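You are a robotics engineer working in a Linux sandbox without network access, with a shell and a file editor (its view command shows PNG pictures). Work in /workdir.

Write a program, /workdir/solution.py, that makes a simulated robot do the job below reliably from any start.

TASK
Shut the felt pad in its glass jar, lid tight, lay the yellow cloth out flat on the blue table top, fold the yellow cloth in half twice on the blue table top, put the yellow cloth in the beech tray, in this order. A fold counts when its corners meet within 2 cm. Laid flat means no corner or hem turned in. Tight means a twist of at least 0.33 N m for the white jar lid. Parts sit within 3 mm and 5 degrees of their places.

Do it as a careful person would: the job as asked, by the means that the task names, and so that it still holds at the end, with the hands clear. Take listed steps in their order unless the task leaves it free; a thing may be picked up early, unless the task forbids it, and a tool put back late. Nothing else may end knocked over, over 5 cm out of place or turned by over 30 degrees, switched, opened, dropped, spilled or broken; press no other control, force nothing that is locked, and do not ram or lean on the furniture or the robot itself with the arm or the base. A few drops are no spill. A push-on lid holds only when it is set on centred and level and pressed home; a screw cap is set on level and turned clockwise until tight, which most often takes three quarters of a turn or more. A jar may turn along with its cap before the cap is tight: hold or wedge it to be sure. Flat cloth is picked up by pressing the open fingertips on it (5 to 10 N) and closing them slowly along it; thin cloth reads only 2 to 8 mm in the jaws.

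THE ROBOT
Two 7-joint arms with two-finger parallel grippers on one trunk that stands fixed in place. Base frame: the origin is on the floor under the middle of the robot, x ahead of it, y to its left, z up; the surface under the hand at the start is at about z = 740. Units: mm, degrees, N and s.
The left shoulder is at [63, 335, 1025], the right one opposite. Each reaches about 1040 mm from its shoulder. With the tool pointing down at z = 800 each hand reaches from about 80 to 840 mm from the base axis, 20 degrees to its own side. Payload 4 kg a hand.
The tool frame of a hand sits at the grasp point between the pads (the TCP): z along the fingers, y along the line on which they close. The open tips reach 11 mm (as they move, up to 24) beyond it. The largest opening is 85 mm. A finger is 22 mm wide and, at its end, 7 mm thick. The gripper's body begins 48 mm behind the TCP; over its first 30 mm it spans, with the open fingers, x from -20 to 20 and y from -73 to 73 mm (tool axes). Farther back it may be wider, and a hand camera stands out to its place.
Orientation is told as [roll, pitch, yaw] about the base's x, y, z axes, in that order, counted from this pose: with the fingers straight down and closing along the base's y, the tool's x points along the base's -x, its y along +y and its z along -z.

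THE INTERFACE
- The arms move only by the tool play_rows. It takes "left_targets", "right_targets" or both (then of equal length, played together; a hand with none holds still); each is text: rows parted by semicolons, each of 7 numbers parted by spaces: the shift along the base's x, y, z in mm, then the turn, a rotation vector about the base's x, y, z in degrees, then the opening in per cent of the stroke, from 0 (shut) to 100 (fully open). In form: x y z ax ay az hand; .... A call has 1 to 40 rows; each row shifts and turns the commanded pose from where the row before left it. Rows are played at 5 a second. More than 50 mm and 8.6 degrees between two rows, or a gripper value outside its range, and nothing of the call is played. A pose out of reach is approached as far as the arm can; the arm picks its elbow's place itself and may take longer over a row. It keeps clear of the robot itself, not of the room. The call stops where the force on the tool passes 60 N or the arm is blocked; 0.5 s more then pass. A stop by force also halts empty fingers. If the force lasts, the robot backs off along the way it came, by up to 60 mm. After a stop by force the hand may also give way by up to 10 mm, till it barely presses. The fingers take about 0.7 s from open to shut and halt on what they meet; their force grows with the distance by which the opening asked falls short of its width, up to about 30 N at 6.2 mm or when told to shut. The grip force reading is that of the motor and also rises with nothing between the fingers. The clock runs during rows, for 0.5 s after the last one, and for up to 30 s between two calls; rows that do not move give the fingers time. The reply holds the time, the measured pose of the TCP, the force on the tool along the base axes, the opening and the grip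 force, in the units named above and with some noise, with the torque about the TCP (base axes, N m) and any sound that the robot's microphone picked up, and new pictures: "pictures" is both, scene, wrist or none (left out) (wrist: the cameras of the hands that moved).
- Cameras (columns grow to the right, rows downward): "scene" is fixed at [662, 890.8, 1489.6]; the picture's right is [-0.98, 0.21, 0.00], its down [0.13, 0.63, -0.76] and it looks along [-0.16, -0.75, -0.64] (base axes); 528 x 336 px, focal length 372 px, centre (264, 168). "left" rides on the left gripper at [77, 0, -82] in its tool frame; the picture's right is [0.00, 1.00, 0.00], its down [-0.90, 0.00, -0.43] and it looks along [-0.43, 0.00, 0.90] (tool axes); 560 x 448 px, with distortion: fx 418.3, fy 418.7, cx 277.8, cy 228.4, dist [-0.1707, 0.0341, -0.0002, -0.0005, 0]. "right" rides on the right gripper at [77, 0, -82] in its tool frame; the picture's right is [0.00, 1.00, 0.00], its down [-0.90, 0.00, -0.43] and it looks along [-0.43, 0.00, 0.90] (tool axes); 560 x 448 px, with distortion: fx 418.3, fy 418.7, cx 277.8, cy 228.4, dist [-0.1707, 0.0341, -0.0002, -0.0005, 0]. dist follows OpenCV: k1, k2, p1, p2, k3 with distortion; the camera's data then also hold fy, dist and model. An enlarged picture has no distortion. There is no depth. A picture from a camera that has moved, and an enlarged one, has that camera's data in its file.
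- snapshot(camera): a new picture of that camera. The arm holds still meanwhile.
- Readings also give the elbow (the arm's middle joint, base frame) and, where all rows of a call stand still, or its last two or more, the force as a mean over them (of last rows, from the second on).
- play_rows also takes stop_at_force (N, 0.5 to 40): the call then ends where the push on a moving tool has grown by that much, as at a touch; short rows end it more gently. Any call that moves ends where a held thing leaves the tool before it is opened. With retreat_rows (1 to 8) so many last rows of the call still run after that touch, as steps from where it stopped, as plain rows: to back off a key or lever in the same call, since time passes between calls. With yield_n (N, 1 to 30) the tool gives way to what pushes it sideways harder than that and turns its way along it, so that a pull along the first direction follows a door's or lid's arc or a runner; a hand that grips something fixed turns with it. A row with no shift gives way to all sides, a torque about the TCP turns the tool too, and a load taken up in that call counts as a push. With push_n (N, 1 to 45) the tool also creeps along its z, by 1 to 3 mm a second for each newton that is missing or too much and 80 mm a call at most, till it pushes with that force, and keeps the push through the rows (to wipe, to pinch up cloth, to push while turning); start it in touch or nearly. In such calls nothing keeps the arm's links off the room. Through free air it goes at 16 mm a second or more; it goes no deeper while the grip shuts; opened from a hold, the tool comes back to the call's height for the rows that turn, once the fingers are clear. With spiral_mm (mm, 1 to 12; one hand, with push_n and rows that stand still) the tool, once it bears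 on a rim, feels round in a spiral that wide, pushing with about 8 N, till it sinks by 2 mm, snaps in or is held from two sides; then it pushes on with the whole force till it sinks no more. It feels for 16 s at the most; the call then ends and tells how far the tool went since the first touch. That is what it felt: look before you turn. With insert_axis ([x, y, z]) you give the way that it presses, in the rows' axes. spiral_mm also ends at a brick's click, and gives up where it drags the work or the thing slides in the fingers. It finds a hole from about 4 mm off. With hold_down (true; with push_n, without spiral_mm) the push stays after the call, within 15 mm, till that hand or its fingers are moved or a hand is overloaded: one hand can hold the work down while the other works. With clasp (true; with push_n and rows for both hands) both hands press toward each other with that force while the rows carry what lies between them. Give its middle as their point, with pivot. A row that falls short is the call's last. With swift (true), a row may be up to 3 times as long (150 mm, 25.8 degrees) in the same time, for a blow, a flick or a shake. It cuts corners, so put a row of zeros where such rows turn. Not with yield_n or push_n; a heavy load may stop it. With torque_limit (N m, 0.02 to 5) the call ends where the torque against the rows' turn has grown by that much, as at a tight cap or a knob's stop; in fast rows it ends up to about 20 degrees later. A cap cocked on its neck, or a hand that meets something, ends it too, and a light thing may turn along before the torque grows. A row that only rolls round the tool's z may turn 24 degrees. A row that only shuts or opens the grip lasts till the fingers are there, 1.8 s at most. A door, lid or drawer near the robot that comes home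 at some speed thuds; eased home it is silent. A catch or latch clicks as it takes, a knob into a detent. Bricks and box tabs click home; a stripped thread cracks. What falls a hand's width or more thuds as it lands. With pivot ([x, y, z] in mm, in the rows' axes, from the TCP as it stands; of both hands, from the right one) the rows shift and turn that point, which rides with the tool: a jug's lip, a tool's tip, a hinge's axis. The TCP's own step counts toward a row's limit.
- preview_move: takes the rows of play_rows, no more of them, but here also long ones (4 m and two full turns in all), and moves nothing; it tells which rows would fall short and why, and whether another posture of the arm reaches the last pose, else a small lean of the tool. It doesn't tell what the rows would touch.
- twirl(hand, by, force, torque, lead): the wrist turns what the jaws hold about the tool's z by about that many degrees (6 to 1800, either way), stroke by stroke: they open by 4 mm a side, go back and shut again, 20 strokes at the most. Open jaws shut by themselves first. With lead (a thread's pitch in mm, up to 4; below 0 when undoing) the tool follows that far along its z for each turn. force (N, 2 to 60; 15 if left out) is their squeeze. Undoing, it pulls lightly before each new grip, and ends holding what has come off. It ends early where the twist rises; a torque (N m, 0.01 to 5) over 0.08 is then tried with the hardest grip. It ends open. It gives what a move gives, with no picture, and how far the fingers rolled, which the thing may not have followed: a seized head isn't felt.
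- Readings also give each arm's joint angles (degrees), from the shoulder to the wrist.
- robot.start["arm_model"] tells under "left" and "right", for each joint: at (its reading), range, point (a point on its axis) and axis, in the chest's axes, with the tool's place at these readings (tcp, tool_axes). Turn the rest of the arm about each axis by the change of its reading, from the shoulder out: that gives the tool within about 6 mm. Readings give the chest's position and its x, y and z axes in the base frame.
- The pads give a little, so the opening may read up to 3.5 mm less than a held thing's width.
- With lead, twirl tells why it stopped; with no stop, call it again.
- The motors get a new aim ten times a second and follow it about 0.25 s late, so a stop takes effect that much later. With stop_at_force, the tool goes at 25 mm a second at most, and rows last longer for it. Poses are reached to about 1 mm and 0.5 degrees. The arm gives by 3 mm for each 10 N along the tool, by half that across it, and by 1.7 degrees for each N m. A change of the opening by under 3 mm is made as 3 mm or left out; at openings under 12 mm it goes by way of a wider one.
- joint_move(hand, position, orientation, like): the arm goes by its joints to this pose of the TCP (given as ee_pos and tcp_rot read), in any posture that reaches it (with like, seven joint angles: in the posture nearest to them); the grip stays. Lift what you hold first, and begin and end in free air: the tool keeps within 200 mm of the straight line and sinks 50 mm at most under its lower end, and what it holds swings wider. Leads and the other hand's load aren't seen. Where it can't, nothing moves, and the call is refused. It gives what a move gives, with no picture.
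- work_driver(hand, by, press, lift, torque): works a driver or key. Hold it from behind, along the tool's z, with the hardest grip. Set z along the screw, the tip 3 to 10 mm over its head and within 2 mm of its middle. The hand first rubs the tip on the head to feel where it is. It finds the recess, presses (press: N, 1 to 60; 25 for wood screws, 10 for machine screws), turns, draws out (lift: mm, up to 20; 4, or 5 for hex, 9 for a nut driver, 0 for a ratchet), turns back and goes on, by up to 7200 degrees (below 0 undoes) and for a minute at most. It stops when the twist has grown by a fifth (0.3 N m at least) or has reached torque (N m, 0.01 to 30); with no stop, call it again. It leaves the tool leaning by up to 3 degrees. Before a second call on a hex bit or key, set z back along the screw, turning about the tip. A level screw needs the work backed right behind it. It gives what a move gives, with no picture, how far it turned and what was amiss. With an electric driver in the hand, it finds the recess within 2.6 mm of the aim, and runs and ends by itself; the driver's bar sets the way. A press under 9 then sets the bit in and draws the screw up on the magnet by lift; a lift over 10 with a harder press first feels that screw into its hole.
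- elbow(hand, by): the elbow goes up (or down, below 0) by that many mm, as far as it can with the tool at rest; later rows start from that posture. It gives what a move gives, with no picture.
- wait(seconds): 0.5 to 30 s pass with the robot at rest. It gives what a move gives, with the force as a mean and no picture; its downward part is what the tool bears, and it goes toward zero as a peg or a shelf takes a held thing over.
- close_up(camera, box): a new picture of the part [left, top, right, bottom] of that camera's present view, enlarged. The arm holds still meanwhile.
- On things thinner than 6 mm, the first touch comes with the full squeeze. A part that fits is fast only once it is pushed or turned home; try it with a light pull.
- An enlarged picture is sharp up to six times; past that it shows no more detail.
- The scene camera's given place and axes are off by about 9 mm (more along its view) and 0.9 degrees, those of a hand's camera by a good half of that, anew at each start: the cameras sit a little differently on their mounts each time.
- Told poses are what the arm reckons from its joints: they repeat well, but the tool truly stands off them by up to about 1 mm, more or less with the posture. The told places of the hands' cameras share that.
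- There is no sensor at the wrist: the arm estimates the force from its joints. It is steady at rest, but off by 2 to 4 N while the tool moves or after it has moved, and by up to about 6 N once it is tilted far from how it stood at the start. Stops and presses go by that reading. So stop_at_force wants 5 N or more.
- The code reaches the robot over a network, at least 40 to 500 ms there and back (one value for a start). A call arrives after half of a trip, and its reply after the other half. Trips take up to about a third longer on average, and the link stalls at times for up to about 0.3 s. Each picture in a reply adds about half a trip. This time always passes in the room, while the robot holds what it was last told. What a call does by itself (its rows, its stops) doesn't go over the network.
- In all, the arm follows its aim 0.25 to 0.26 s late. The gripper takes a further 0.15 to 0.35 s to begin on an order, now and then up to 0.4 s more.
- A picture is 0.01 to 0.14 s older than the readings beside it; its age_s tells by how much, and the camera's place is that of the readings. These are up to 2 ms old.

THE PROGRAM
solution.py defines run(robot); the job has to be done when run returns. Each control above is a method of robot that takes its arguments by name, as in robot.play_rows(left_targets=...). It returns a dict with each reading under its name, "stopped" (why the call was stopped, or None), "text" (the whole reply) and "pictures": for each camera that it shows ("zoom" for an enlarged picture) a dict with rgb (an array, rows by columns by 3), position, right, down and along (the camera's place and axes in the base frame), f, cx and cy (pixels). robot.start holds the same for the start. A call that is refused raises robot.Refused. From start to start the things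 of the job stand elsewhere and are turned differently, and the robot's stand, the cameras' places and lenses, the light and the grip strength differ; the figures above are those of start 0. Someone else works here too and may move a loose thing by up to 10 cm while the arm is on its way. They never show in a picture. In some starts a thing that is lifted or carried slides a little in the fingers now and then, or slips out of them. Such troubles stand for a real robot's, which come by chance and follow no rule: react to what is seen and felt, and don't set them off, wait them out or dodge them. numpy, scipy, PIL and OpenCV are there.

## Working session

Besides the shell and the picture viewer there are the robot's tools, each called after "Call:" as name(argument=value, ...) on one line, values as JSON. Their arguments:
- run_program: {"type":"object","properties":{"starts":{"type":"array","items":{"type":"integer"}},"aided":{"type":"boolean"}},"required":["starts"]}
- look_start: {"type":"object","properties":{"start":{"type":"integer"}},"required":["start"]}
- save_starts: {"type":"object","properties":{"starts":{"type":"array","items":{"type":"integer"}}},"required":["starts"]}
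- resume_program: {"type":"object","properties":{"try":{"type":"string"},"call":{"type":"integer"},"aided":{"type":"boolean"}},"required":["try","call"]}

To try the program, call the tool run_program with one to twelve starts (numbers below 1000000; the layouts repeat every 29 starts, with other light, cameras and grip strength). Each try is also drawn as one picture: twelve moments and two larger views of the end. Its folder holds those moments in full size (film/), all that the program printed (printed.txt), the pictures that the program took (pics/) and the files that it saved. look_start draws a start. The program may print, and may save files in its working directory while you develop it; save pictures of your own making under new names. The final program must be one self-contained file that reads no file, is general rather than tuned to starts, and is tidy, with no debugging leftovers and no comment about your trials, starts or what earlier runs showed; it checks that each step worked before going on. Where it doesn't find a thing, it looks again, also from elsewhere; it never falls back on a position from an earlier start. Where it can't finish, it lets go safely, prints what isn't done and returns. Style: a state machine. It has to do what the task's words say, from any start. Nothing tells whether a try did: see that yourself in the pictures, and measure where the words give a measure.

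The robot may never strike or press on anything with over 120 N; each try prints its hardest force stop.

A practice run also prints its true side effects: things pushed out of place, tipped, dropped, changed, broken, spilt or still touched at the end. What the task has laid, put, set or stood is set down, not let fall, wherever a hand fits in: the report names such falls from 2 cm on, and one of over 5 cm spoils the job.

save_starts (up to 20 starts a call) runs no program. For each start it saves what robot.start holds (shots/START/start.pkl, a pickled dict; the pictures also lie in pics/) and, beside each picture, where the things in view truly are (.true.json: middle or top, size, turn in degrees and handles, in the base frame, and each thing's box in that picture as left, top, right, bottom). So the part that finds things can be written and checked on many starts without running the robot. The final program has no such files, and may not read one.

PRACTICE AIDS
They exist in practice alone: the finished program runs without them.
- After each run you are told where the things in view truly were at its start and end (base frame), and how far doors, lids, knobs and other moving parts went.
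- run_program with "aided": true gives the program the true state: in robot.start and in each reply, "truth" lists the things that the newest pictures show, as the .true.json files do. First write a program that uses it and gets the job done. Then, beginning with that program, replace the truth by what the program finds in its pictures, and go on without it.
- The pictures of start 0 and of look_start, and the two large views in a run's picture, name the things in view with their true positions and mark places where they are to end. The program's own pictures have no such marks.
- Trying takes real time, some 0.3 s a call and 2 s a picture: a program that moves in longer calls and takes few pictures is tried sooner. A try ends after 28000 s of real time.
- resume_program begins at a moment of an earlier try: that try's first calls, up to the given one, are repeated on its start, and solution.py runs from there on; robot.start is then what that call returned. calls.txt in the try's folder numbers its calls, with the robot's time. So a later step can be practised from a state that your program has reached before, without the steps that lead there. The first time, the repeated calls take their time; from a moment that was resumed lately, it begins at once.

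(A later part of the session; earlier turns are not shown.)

```bash
cd /workdir; wc -l src/*.py; cat src/d_plan.py
```

```text
   427 src/a_base.py
   143 src/b_view.py
   124 src/c_shape.py
   450 src/d_plan.py
   139 src/dev.py
   208 src/e_cell.py
   105 src/exp1.py
    37 src/exp10.py
    62 src/exp11.py
    45 src/exp12.py
    19 src/exp13.py
    32 src/exp14.py
    41 src/exp15.py
    22 src/exp16.py
    14 src/exp17.py
    49 src/exp18.py
    27 src/exp19.py
    98 src/exp2.py
    35 src/exp20.py
    21 src/exp21.py
    32 src/exp3.py
     6 src/exp4.py
    10 src/exp5.py
    19 src/exp6.py
    16 src/exp7.py
    24 src/exp8.py
    27 src/exp9.py
    32 src/explib.py
    55 src/explib4.py
   277 src/f_jar.py
   456 src/g_cloth.py
   169 src/h_job.py
     5 src/p.py
  3226 total


# ---------------------------------------------------------------- planning a lay

WIDE = 78.0  # the opening for two layers: only a tall ridge keeps the inner one in
LEAN = -99.0
HEM = 66.0  # the cloth between its edge and the inner finger
SCOOP = 35.0  # how much of the folded cloth the fingers scoop up
TRAIL = 145.0  # how far behind the hand the point lies that drawn cloth turns about
ROLL, CREST, TUG = 12.0, 100.0, 100.0
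TAUT = 378.0  # the most that the hands go apart to pull an edge taut
LEANS = [(a, b) for a in range(-72, 73, 12) for b in range(-60, 61, 12) if np.hypot(a, b) < 74]


@dataclass
class Pinch(Pose):
    """Open fingertips on the cloth at a corner: the way that they gather it, how far the hand follows,
    the place where they end up holding it, and that point of the tool."""
    corner: Corner = None
    closing: np.ndarray = None
    gather: float = 0.0
    point: np.ndarray = None
    tip: np.ndarray = None

    def gathered(self, pose, gap):
        """Where the hand that stands at `pose` is to be when its fingers have closed to `gap`."""
        tips = pose.p + pose.axes @ [self.tip[0], 0.0, tip_length(self.corner.opening)] + at(self.closing * self.gather, 0.0)
        return Pose(tips, pose.heading, pose.lean + self.closing * self.corner.roll).carrying([self.tip[0], 0.0, tip_length(gap)])


def pinch_offers(corner, outline, sense, fussy):
    """Ways to pinch the cloth at a corner, with the camera to one side (sense 1 or -1) of the closing line.
    The hand leans only across that line, so that both fingertips touch."""
    slides = sorted(itertools.product(range(0, 61, 6), range(0, 31, 6)), key=norm)
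    half = corner.opening / 2
    gather = (half - 7.0) * (corner.outer > -half)
    offers = []
    for angle in corner.angle + np.array([0.0, 9.0, -9.0] if corner.exact else [0.0, 15.0, -15.0, 30.0, -30.0, 45.0, -45.0, 67.0, -67.0, 90.0]):
        c, s = ray(angle)
        closing = c * corner.inward + s * corner.along
        first = corner.point + corner.along * (corner.inset + abs(s) * half) + corner.inward * (corner.outer + abs(c) * half)
        spots = (first + a * corner.along + b * corner.inward for a, b in slides)
        spot = next((p for p in spots if corner.exact or min(outline.depth(p + k * closing * half) for k in (-1, 1)) > 2.0), None)
        if spot is None:
            continue
        heading = bearing(closing) + 90.0 * sense
        for tilt in np.arange(-48.0, 49.0, 8.0):
            if corner.loose and tilt * ray(heading) @ corner.along < LEAN:
                continue
            edge = -11.0 * np.sign(tilt)
            cost = 0.5 * abs(tilt) + (6.0 if corner.exact else fussy) * abs(angle - corner.angle) + 0.5 * norm(spot - first)
            pinch = Pinch(at(spot, TOP + 1.0), heading, ray(heading) * tilt + closing * corner.roll / 2, cost, corner, closing, gather,
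                          spot + closing * gather, np.array([edge, 0.0, tip_length(0.0)]))
            offers.append(pinch.carrying([edge, 0.0, tip_length(corner.opening)]))
    return offers


def pinches(table, corners, outline, fussy):
    """All the sets of pinches, by hand, with which one or two corners can be taken."""
    offers = [{sense: pinch_offers(corner, outline, sense, fussy) for sense in (1, -1)} for corner in corners]
    found = (table.choose({side: offer[sense] for side, offer, sense in zip(sides, offers, senses)}, corners[0].opening)
             for sides in itertools.permutations(SIDES, len(corners))
             for senses in itertools.product((1, -1), repeat=len(corners)))
    return [holds for holds in found if holds]


def cost_of(poses):
    return sum(pose.cost for pose in poses.values())


def unwinds(first, second):
    """Whether a wrist would have to go the long way round between two sets of poses."""
    return any(abs(spin(side, second[side]) - spin(side, pose)) > 150.0 for side, pose in first.items())


@dataclass
class Lane:
    """Where cloth is laid: the hands start above `start` and go along `way`; its trailing edge ends at `edge`."""
    start: np.ndarray
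    edge: np.ndarray
    way: np.ndarray
    over_edge: bool
    cost: float


# The last marks of a lay: how far short of its end, the height, the room for the fingers to open, and their pitch.
# A held hem is set down backward, so that it can't tuck itself under; a crease is set down with the fingers off it.
PLAIN = ((20.0, 34.0, 0.0, 0.0), (0.0, 5.0, PINCH, 0.0))
HEM_OUT = ((33.0, 60.0, 0.0, 0.0), (41.0, 30.0, 0.0, 0.0), (68.0, 6.0, 1.0, 0.0), (13.0, 5.0, PINCH, 0.0))
CREASE_OUT = ((20.0, 34.0, 0.0, -48.0), (0.0, 5.0, 1.0, -48.0))


@dataclass
class Lay:
    """What is to be done with the cloth: it is `length` long, `head` of it in the fingers or ahead of them, and `width`
    wide, and is to lie within `area`; the hands may first pull it taut, `span` apart at the most.
    `fussy` is the cost of a pinch that is turned, `flip` that of landing upside down, `inland` that of a lane that
    doesn't cross the front edge; on such a lane the cloth's end is drawn over the top for one of the `drags`."""
    area: Patch
    length: float
    width: float
    head: float = HEM
    span: float = 0.0
    fussy: float = 1.0
    flip: float = 10.0
    inland: float = 23.0
    drags: tuple = (90.0, 50.0, 20.0)
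    landing: tuple = PLAIN

    @property
    def tail(self):
        return self.length - self.head

    @property
    def whole(self):
        return self.landing is HEM_OUT

    @property
    def folding(self):
        return self.landing is CREASE_OUT

    def lanes(self, table):
        area = self.area
        for angle in np.arange(0.0, 360.0, 22.5):
            way = turned(area.u, angle)
            over_edge = bool(way @ table.v > 0.99)
            for drag in (0.0,) if over_edge else self.drags:
                length = self.length + drag
                slack = area.half - (np.abs(ray(angle)) * length + np.abs(ray(angle + 90.0)) * self.width) / 2
                if slack.min() < 0.0:
                    continue
                for u, v in itertools.product(*(np.linspace(-s, s, 1 + 2 * int(np.ceil(s / 70))) for s in slack)):
                    edge = area.point(u, v) - way * (length / 2 - drag)
                    back = table.local(edge)[1] + table.half[1] + 22.0 if over_edge else drag or 115.0
                    awkward = 70.0 * max(0.0, -way @ table.v) + 0.1 * abs((edge + way * self.length)[1])
                    cost = 0.0 if over_edge else self.inland + 0.3 * (self.drags[0] - drag) + awkward * self.whole
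                    cost += 8.0 * (np.abs([u, v]) >= slack).sum()
                    yield Lane(edge - way * back, edge, way, over_edge, cost + 0.01 * np.hypot(u, v))


@dataclass
class Carry:
    """Cloth in one or both hands. The line between them is to be turned by `turn`, and made `spread` times as long."""
    table: Table
    holds: dict
    turn: float
    spread: float = 1.0

    @property
    def middle(self):
        return np.mean([hold.point for hold in self.holds.values()], axis=0)

    @property
    def span(self):
        return 2.0 * norm(next(iter(self.holds.values())).point - self.middle)

    def points(self, middle, short=0.0):
        """The places of the hands round a middle, with `short` degrees of the turn still to come."""
        return {side: middle + turned(hold.point - self.middle, self.turn - short) * self.spread
                for side, hold in self.holds.items()}

    def poses(self, points, z, short=0.0, opening=0.0, pitch=(0.0, 0.0)):
        """Poses that hold the cloth at these points, the fingers pointing as nearly `pitch` off straight down as may be.
        With an opening, they are to let go there: the fingertips' lowest corner is at z, and either finger has that much room."""
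        offers, touching = {}, opening > 0.0
        for side, hold in self.holds.items():
            heading = hold.heading + self.turn - short
            first = hold.lean @ ray(hold.heading)
            wanted = norm(pitch) * np.sign(pitch @ left_of(ray(heading)))
            offers[side] = []
            for a, b in LEANS:
                if hold.corner.loose and a * np.sign(first) < LEAN - 5.0:
                    continue
                cost = 0.5 * abs(a) + 0.2 * abs(a - first) + (1.5 if touching else 0.7) * abs(b - wanted)
                pose = Pose(at(points[side], z), heading, turned(np.array([a, b], float), heading), cost)
                rise = 11.0 * abs(pose.axes[2, 0]) + hold.tip[0] * pose.axes[2, 0] + 8.0 * abs(pose.axes[2, 1])
                offers[side].append(pose.carrying(hold.tip - pose.axes[2] * rise * touching))
        return self.table.choose(offers, 2.0 * opening)

    def route(self, marks):
        """Poses for each of the marks, or None if one is out of reach or a wrist would have to unwind on the way."""
        found = []
        for mark in marks:
            poses = self.poses(*mark)
            if not poses or found and unwinds(found[-1], poses):
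                return None
            found.append(poses)
        return found

    def lift(self, hub, lay):
        """Up from the top and round, till the cloth hangs free over the hub."""
        height = lay.tail + 70.0
        parts = np.linspace(0.0, 1.0, 2 + int(abs(self.turn) / 30.0 + 1.0))
        return self.route((self.points(self.middle + (hub - self.middle) * part, short),
                           TOP + 80.0 + (height - 80.0) * min(1.0, 1.6 * part), short)
                          for part, short in zip(parts, self.turn * (1.0 - parts)))

    def iron(self, hub, lane, lay):
        """From hanging free over the hub, a detour that draws the cloth's end over the front edge, to open tucks."""
        table, height = self.table, TOP + lay.tail + 70.0
        short = wrap(bearing(lane.way) - bearing(table.v))
        for aside, reach in itertools.product((0.0, -60.0, 60.0, 120.0, 180.0), (250.0, 200.0)):
            front = table.point(table.local(lay.area.centre)[0] + aside, -table.half[1] - 22.0)
            over = front + table.v * reach
            marks = [(hub, height, 0.0), ((hub + front) / 2, height, 0.5), (front, height, 1.0), (front, TOP + 200.0, 1.0),
                     (over, TOP + 90.0, 1.0), (over, TOP + 220.0, 1.0), ((over + hub) / 2, height, 1.0), (hub, height, 0.5), (hub, height, 0.0)]
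            route = self.route((self.points(xy, short * part), z, short * part) for xy, z, part in marks)
            if route:
                return route
        return []

    def run(self, lane, lay):
        """From hanging free, down along the lane to the floor. The cloth's end brushes the floor first, or its edge."""
        if lane.over_edge:
            hang = min(200.0, lay.tail - 50.0)
            marks = [(0.0, hang), (0.85 * hang, lay.landing[0][1] + 6.0)]
        elif lay.folding:
            marks = [(0.0, lay.tail + 20.0), (norm(lane.edge - lane.start) - 30.0, lay.tail - 10.0)]
        else:
            marks = [(0.0, lay.tail + 12.0), (60.0, lay.tail - 18.0)]
        marks = [(self.points(lane.start + lane.way * gone), TOP + z) for gone, z in [(0.0, lay.tail + 70.0), *marks]]
        return self.route(marks + [(self.points(lane.edge + lane.way * (lay.tail - short)), TOP + z, 0.0, room, lane.way * pitch)
                                   for short, z, room, pitch in lay.landing])


def strain(side, xy):
    """Roughly how many degrees the hand has to lean to get there."""
    return max(0.0, norm(xy - SHOULDER[side][:2]) - 660.0) / 5.0


@dataclass(eq=False)
class Plan:
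    lay: Lay
    carry: Carry
    lane: Lane
    hub: np.ndarray
    flipped: bool
    cost: float
    lift: list = None
    run: list = None

    def __lt__(self, other):
        return self.cost < other.cost

    @property
    def wide(self):
        """The carry with the hands as far apart as they may come."""
        return replace(self.carry, spread=max(1.0, self.lay.span / max(self.carry.span, 1.0)))


def drafts(table, zone, outline, corners, lay):
    """Pairings of pinches and lanes, with a first guess of their cost.
    A held hem comes out flat only if it lands the same side up as it lay, and not flipped."""
    spots, lanes = zone.grid(30.0, -110.0).reshape(-1, 2), list(lay.lanes(table))
    for holds in pinches(table, corners, outline, lay.fussy):
        points = [hold.point for hold in holds.values()]
        body = corners[0].inward if len(points) == 1 else left_of(unit(points[1] - points[0]))
        body = body * np.copysign(1.0, body @ (outline.middle - points[0]))
        hub = min(spots, key=lambda xy: max(norm(xy - SHOULDER[side][:2]) for side in holds) + 0.3 * norm(xy - zone.centre))
        for lane, flipped in itertools.product(lanes, (False, True)):
            turn = wrap(bearing(-lane.way) - bearing(body) + 180.0 * flipped)
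            cost = cost_of(holds) + lane.cost + abs(turn) / 9.0 + lay.flip * flipped
            plan = Plan(lay, Carry(table, holds, turn), lane, hub, flipped, cost)
            strains = [strain(side, xy) for middle in (lane.start, lane.edge + lane.way * lay.tail)
                       for side, xy in plan.wide.points(middle).items()]
            if max(strains) < 75.0 and (len(points) == 1 or abs(turn) < 140.0):
                yield replace(plan, cost=plan.cost + 0.5 * sum(strains))


def repriced(plans, surcharge, patience):
    """The plans, which come cheapest first, in the order that they have with a surcharge; None rules a plan out.
    The cheapest so far is given out at the latest when `patience` of them are waiting."""
    waiting = []
    for plan in plans:
        while waiting and (waiting[0].cost <= plan.cost or len(waiting) > patience):
            yield heapq.heappop(waiting)
        more = surcharge(plan)
        if more is not None:
            plan.cost += more
            heapq.heappush(waiting, plan)
    yield from sorted(waiting)


def plans_to_lay(table, zone, outline, corners, lay, after=lambda plan: 0.0):
    """Ways to take the cloth by the corners and lay it, the cheapest first. `after` tells what a plan costs later on."""
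    lifts = {}

    def work_out(plan):
        wide, key = plan.wide, (id(plan.carry.holds), round(plan.carry.turn))
        if key not in lifts:
            lift = wide.poses(wide.points(plan.hub), TOP + lay.tail + 70.0) and plan.carry.lift(plan.hub, lay)
            lifts[key] = lift, 50.0 * bool(lift and lay.whole and not plan.lane.over_edge and not wide.iron(plan.hub, plan.lane, lay))
        plan.lift, unironed = lifts[key]
        plan.run = plan.lift and wide.run(plan.lane, lay)
        if not plan.run or unwinds(plan.lift[-1], plan.run[0]):
            return None
        if lay.folding and max(pose.lean @ plan.lane.way for pose in plan.run[-1].values()) > -20.0:
            return None
        return (1.0 if lay.folding else 0.5) * cost_of(plan.run[-1]) + unironed

    plans = repriced(sorted(drafts(table, zone, outline, corners, lay)), after, 1000)
    return repriced(itertools.islice(plans, 400), work_out, 14)


def whole_lay(zone, corners, span):
    """The lay for cloth that is held by both ends of one edge, which is to leave it flat."""
    width = min(CLOTH, key=lambda side: abs(side - norm(corners[0].point - corners[1].point)))
    return Lay(zone, CLOTH.sum() - width, max(width, span), corners[0].outer + corners[0].opening + 9.0, span, flip=100.0, inland=80.0,
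               landing=HEM_OUT)


def edge_costs(table, zone):
    """The bearings that the edges of a flat cloth face, and what it costs to lay the cloth out by each edge."""
    corners, found = Patch(zone.point(0.0, -15.0), zone.u, CLOTH / 2).corners, []
    for k in range(4):
        ends = side_corners(corners, k)
        plans = plans_to_lay(table, zone, Outline.through(corners), ends, whole_lay(zone, ends, TAUT),
                             lambda plan: None if plan.flipped else 0.0)
        found.append((bearing(-ends[0].inward), next((plan.cost for plan in plans), 450.0)))
    return np.transpose(found)


def middle_line(corners, k, crease=None):
    """The two ends of the line that halves the k-th side of a rectangle and the opposite one, to be pinched astride.
    If the cloth has a crease toward some way, its layers are loose at the other end."""
    ends = [(corners[i] + corners[(i + 1) % 4]) / 2 for i in (k, (k + 2) % 4)]
    along = unit(ends[1] - ends[0])
    loose = [crease is not None and way @ crease > 0.0 for way in (along, -along)]
    opening = PINCH if crease is None else WIDE
    return [Corner(end, way, left_of(along), inset=17.0 if free else 11.0, outer=-opening / 2, exact=True, opening=opening,
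                   layered=crease is not None, loose=free) for end, way, free in zip(ends, (along, -along), loose)]


def plans_to_fold(table, zone, tray, outline, k, crease):
    """Ways to halve the k-th side of the cloth, the cheapest first, with a look ahead to the next step: the pinch for
    the second fold, or if there is a crease already, the way into the tray."""
    corners, costs = outline.corners(), {}
    lengths = sides_of(corners)
    length, width = lengths[[k, k - 2]].mean() / 2, lengths[[k - 1, k - 3]].mean()

    def next_step(plan):
        lane = plan.lane
        key = tuple(np.round(np.concatenate([lane.edge / 30.0, lane.way * 10.0])))
        if key not in costs and crease is None:
            strip = Patch(lane.edge + lane.way * length / 2, left_of(lane.way), np.array([width, length]) / 2).corners
            costs[key] = min(map(cost_of, pinches(table, middle_line(strip, 0, lane.way), Outline(strip), 3.0)), default=None)
        elif key not in costs:
            hitch = lane.edge + lane.way * (length - SCOOP + TUG)
            found = tows(table, tray, hitch, lane.way, length) if zone.margin(hitch + lane.way * (SCOOP + 25.0)) > 0.0 else ()
            costs[key] = min((tow.cost for tow in found), default=500.0) + 150.0 * lane.over_edge
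        return costs[key] if costs[key] is None else costs[key] + abs(plan.carry.turn) / 3.0

    ends = middle_line(corners, k, crease)
    lay = Lay(zone, length, width, ends[0].opening / 2, flip=0.0, drags=(180.0, 140.0, 100.0, 60.0, 30.0), landing=CREASE_OUT)
    return plans_to_lay(table, zone, outline, ends, lay, next_step)


def fingertip_offers(side, xy):
    """Ways to set shut fingertips on the cloth at a place."""
    return [Pose(at(xy, TOP + 3.0 + norm(lean) / 7.0), azimuth(side, xy) + spin_by, lean, norm(lean) + abs(spin_by) / 9.0)
            .carrying([0.0, 0.0, tip_length(0.0)]) for spin_by in (0.0, 70.0, -70.0) for lean in LEANS if norm(lean) < 56.0]


def pulls(table, zone, outline, trail):
    """Ways to pull out a pleat that runs across the trail, the best first: the fingertips of one hand go on the hem and
    those of the other on the body, where it lacks most of its length. Each is given as the poses, the hand that is
    on the hem, the hand that moves, and its stroke."""
    corners = outline.corners()
    corners = np.roll(corners, -max(range(4), key=lambda k: side_corners(corners, k)[0].inward @ trail), 0)
    sides = sides_of(corners)
    lacks = np.maximum(0.0, FLAT[int(sides[0] > FLAT.mean())] - sides[[3, 1]])
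    if sides[0] < FLAT[1] - 30.0 or not 11.0 < lacks.max() < 130.0:
        return
    wanted = 0.5 + 0.36 * (lacks[1] - lacks[0]) / (lacks.sum() + 5.0)
    for part in sorted(np.linspace(0.14, 0.86, 7), key=lambda part: abs(part - wanted)):
        line = np.linspace(*(corners[[0, 3]] + part * (corners[[1, 2]] - corners[[0, 3]])), 120)
        line = np.array([xy for xy in line if outline.depth(xy) > 13.0])
        if len(line) < 60:
            continue
        stroke = unit(line[-1] - line[0]) * (np.interp(part, [0.0, 1.0], lacks) + 28.0)
        for sense in sorted((1, -1), key=lambda sense: norm(outline.middle + sense * stroke / 2 - zone.centre)):
            spots = line[-1], line[5 if sense < 0 else len(line) // 4]
            found = [(table.choose({side: fingertip_offers(side, xy) for side, xy in zip(hands, spots)}), hands)
                     for hands in itertools.permutations(SIDES)]
            if zone.margin(spots[sense < 0] + sense * stroke) > -12.0:
                for poses, hands in sorted((item for item in found if item[0]), key=lambda item: cost_of(item[0]))[:1]:
                    yield poses, hands[0], hands[sense < 0], at(sense * stroke, 0.0)


@dataclass
class Tow:
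    """The places of a hand that draws the folded cloth along, its heights, and by how much the cloth has turned at each."""
    places: np.ndarray
    heights: np.ndarray
    turns: np.ndarray
    cost: float = 0.0


def tugs(hitch, crease, _):
    """A short pull straight on."""
    yield Tow(hitch + np.outer([0.5 * TUG, TUG - 10.0, TUG], crease), TOP + np.array([24.0, 24.0, 7.0]), np.zeros(3))


def tow_to(goal, way, hitch, crease, lead, ahead):
    """The places of a hand that draws the cloth, never pushing it, to arrive along `way`, and the cloth's heading at each.
    It goes `lead` steps straight on, and then aims at the line of arrival, so many mm `ahead`."""
    places, headings = [hitch], [bearing(crease)]
    while (goal - places[-1]) @ way > 1.0 and len(places) < 24:
        aim = goal - way * max(0.0, (goal - places[-1]) @ way - ahead)
        off = np.clip(wrap(bearing(aim - places[-1]) - headings[-1]), -85.0, 85.0) * (len(places) > lead)
        step = ray(headings[-1] + off) * min(40.0, norm(goal - places[-1]))
        places.append(places[-1] + step)
        headings.append(headings[-1] + wrap(bearing(step + ray(headings[-1]) * TRAIL) - headings[-1]))
    return np.array(places[1:]), np.array(headings[1:])


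def tows(top, tray, hitch, crease, length):
    """The ways into the tray, for cloth that is held at `hitch` and trails `length` back from its crease."""
    for way in (tray.u, tray.v, -tray.u, -tray.v):
        rim, goal = tray.centre - way * TRAY_HALF.mean(), tray.centre + way * (length / 2 - SCOOP + 5.0)
        if (rim - hitch) @ way < 20.0 or way @ top.u < 0.6:
            continue
        for lead, ahead in itertools.product(range(5), (50.0, 100.0, 200.0)):
            places, headings = tow_to(goal, way, hitch, crease, lead, ahead)
            over = int(np.argmax((places - rim) @ way > 0.0))
            skew, aside = abs(wrap(headings[over] - bearing(way))), abs((places[over] - rim) @ left_of(way))
            turns = headings - bearing(crease)
            if norm(places[-1] - goal) < 1.0 and skew < 35.0 and aside < 25.0 and top.margin(places) > 40.0:
                rising = np.interp([tray.margin(xy) for xy in places], [-120.0, -45.0], [24.0, CREST])
                heights = TOP + np.minimum(rising, np.interp(np.linalg.norm(places - goal, axis=1), [0.0, 150.0], [40.0, CREST]))
                heights[-1] = TRAY_FLOOR + 7.0
                yield Tow(places, heights, turns, 0.4 * np.abs(np.diff(turns, prepend=0.0)).sum() + skew + aside + 0.5 * len(places))


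def routes_to_tow(table, outline, crease, tows_from):
    """Pinches at the middle of the last crease, with routes along the tows and the way that the cloth then points; the
    cheapest first. The cloth never hangs free, for then its inner layer would slide out."""
    corners, found = outline.corners(), []
    k = min(range(4), key=lambda k: side_corners(corners, k)[0].inward @ crease)
    ends, length = side_corners(corners, k), sides_of(corners)[[k - 1, k - 3]].mean()
    middle = replace(ends[0], point=(ends[0].point + ends[1].point) / 2, inset=0.0, outer=SCOOP - PINCH, exact=True, layered=True, roll=ROLL)
    for holds in pinches(table, [middle], outline, 1.0):
        (side, hold), = holds.items()
        for tow in sorted(tows_from(hold.point, -hold.closing, length), key=lambda tow: tow.cost)[:4]:
            carry = Carry(table, holds, tow.turns[-1])
            marks = [({side: xy}, z, carry.turn - turn) for xy, z, turn in zip(tow.places, tow.heights, tow.turns)]
            route = carry.route([({side: hold.point}, max(TOP + 20.0, tow.heights[0] - 30.0), carry.turn), *marks[:-1], (*marks[-1], 34.0)])
            if route:
                found.append((hold.cost + tow.cost + np.mean([cost_of(poses) for poses in route]), holds, route, turned(-hold.closing, carry.turn)))
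    return [item[1:] for item in sorted(found, key=lambda item: item[0])]
```

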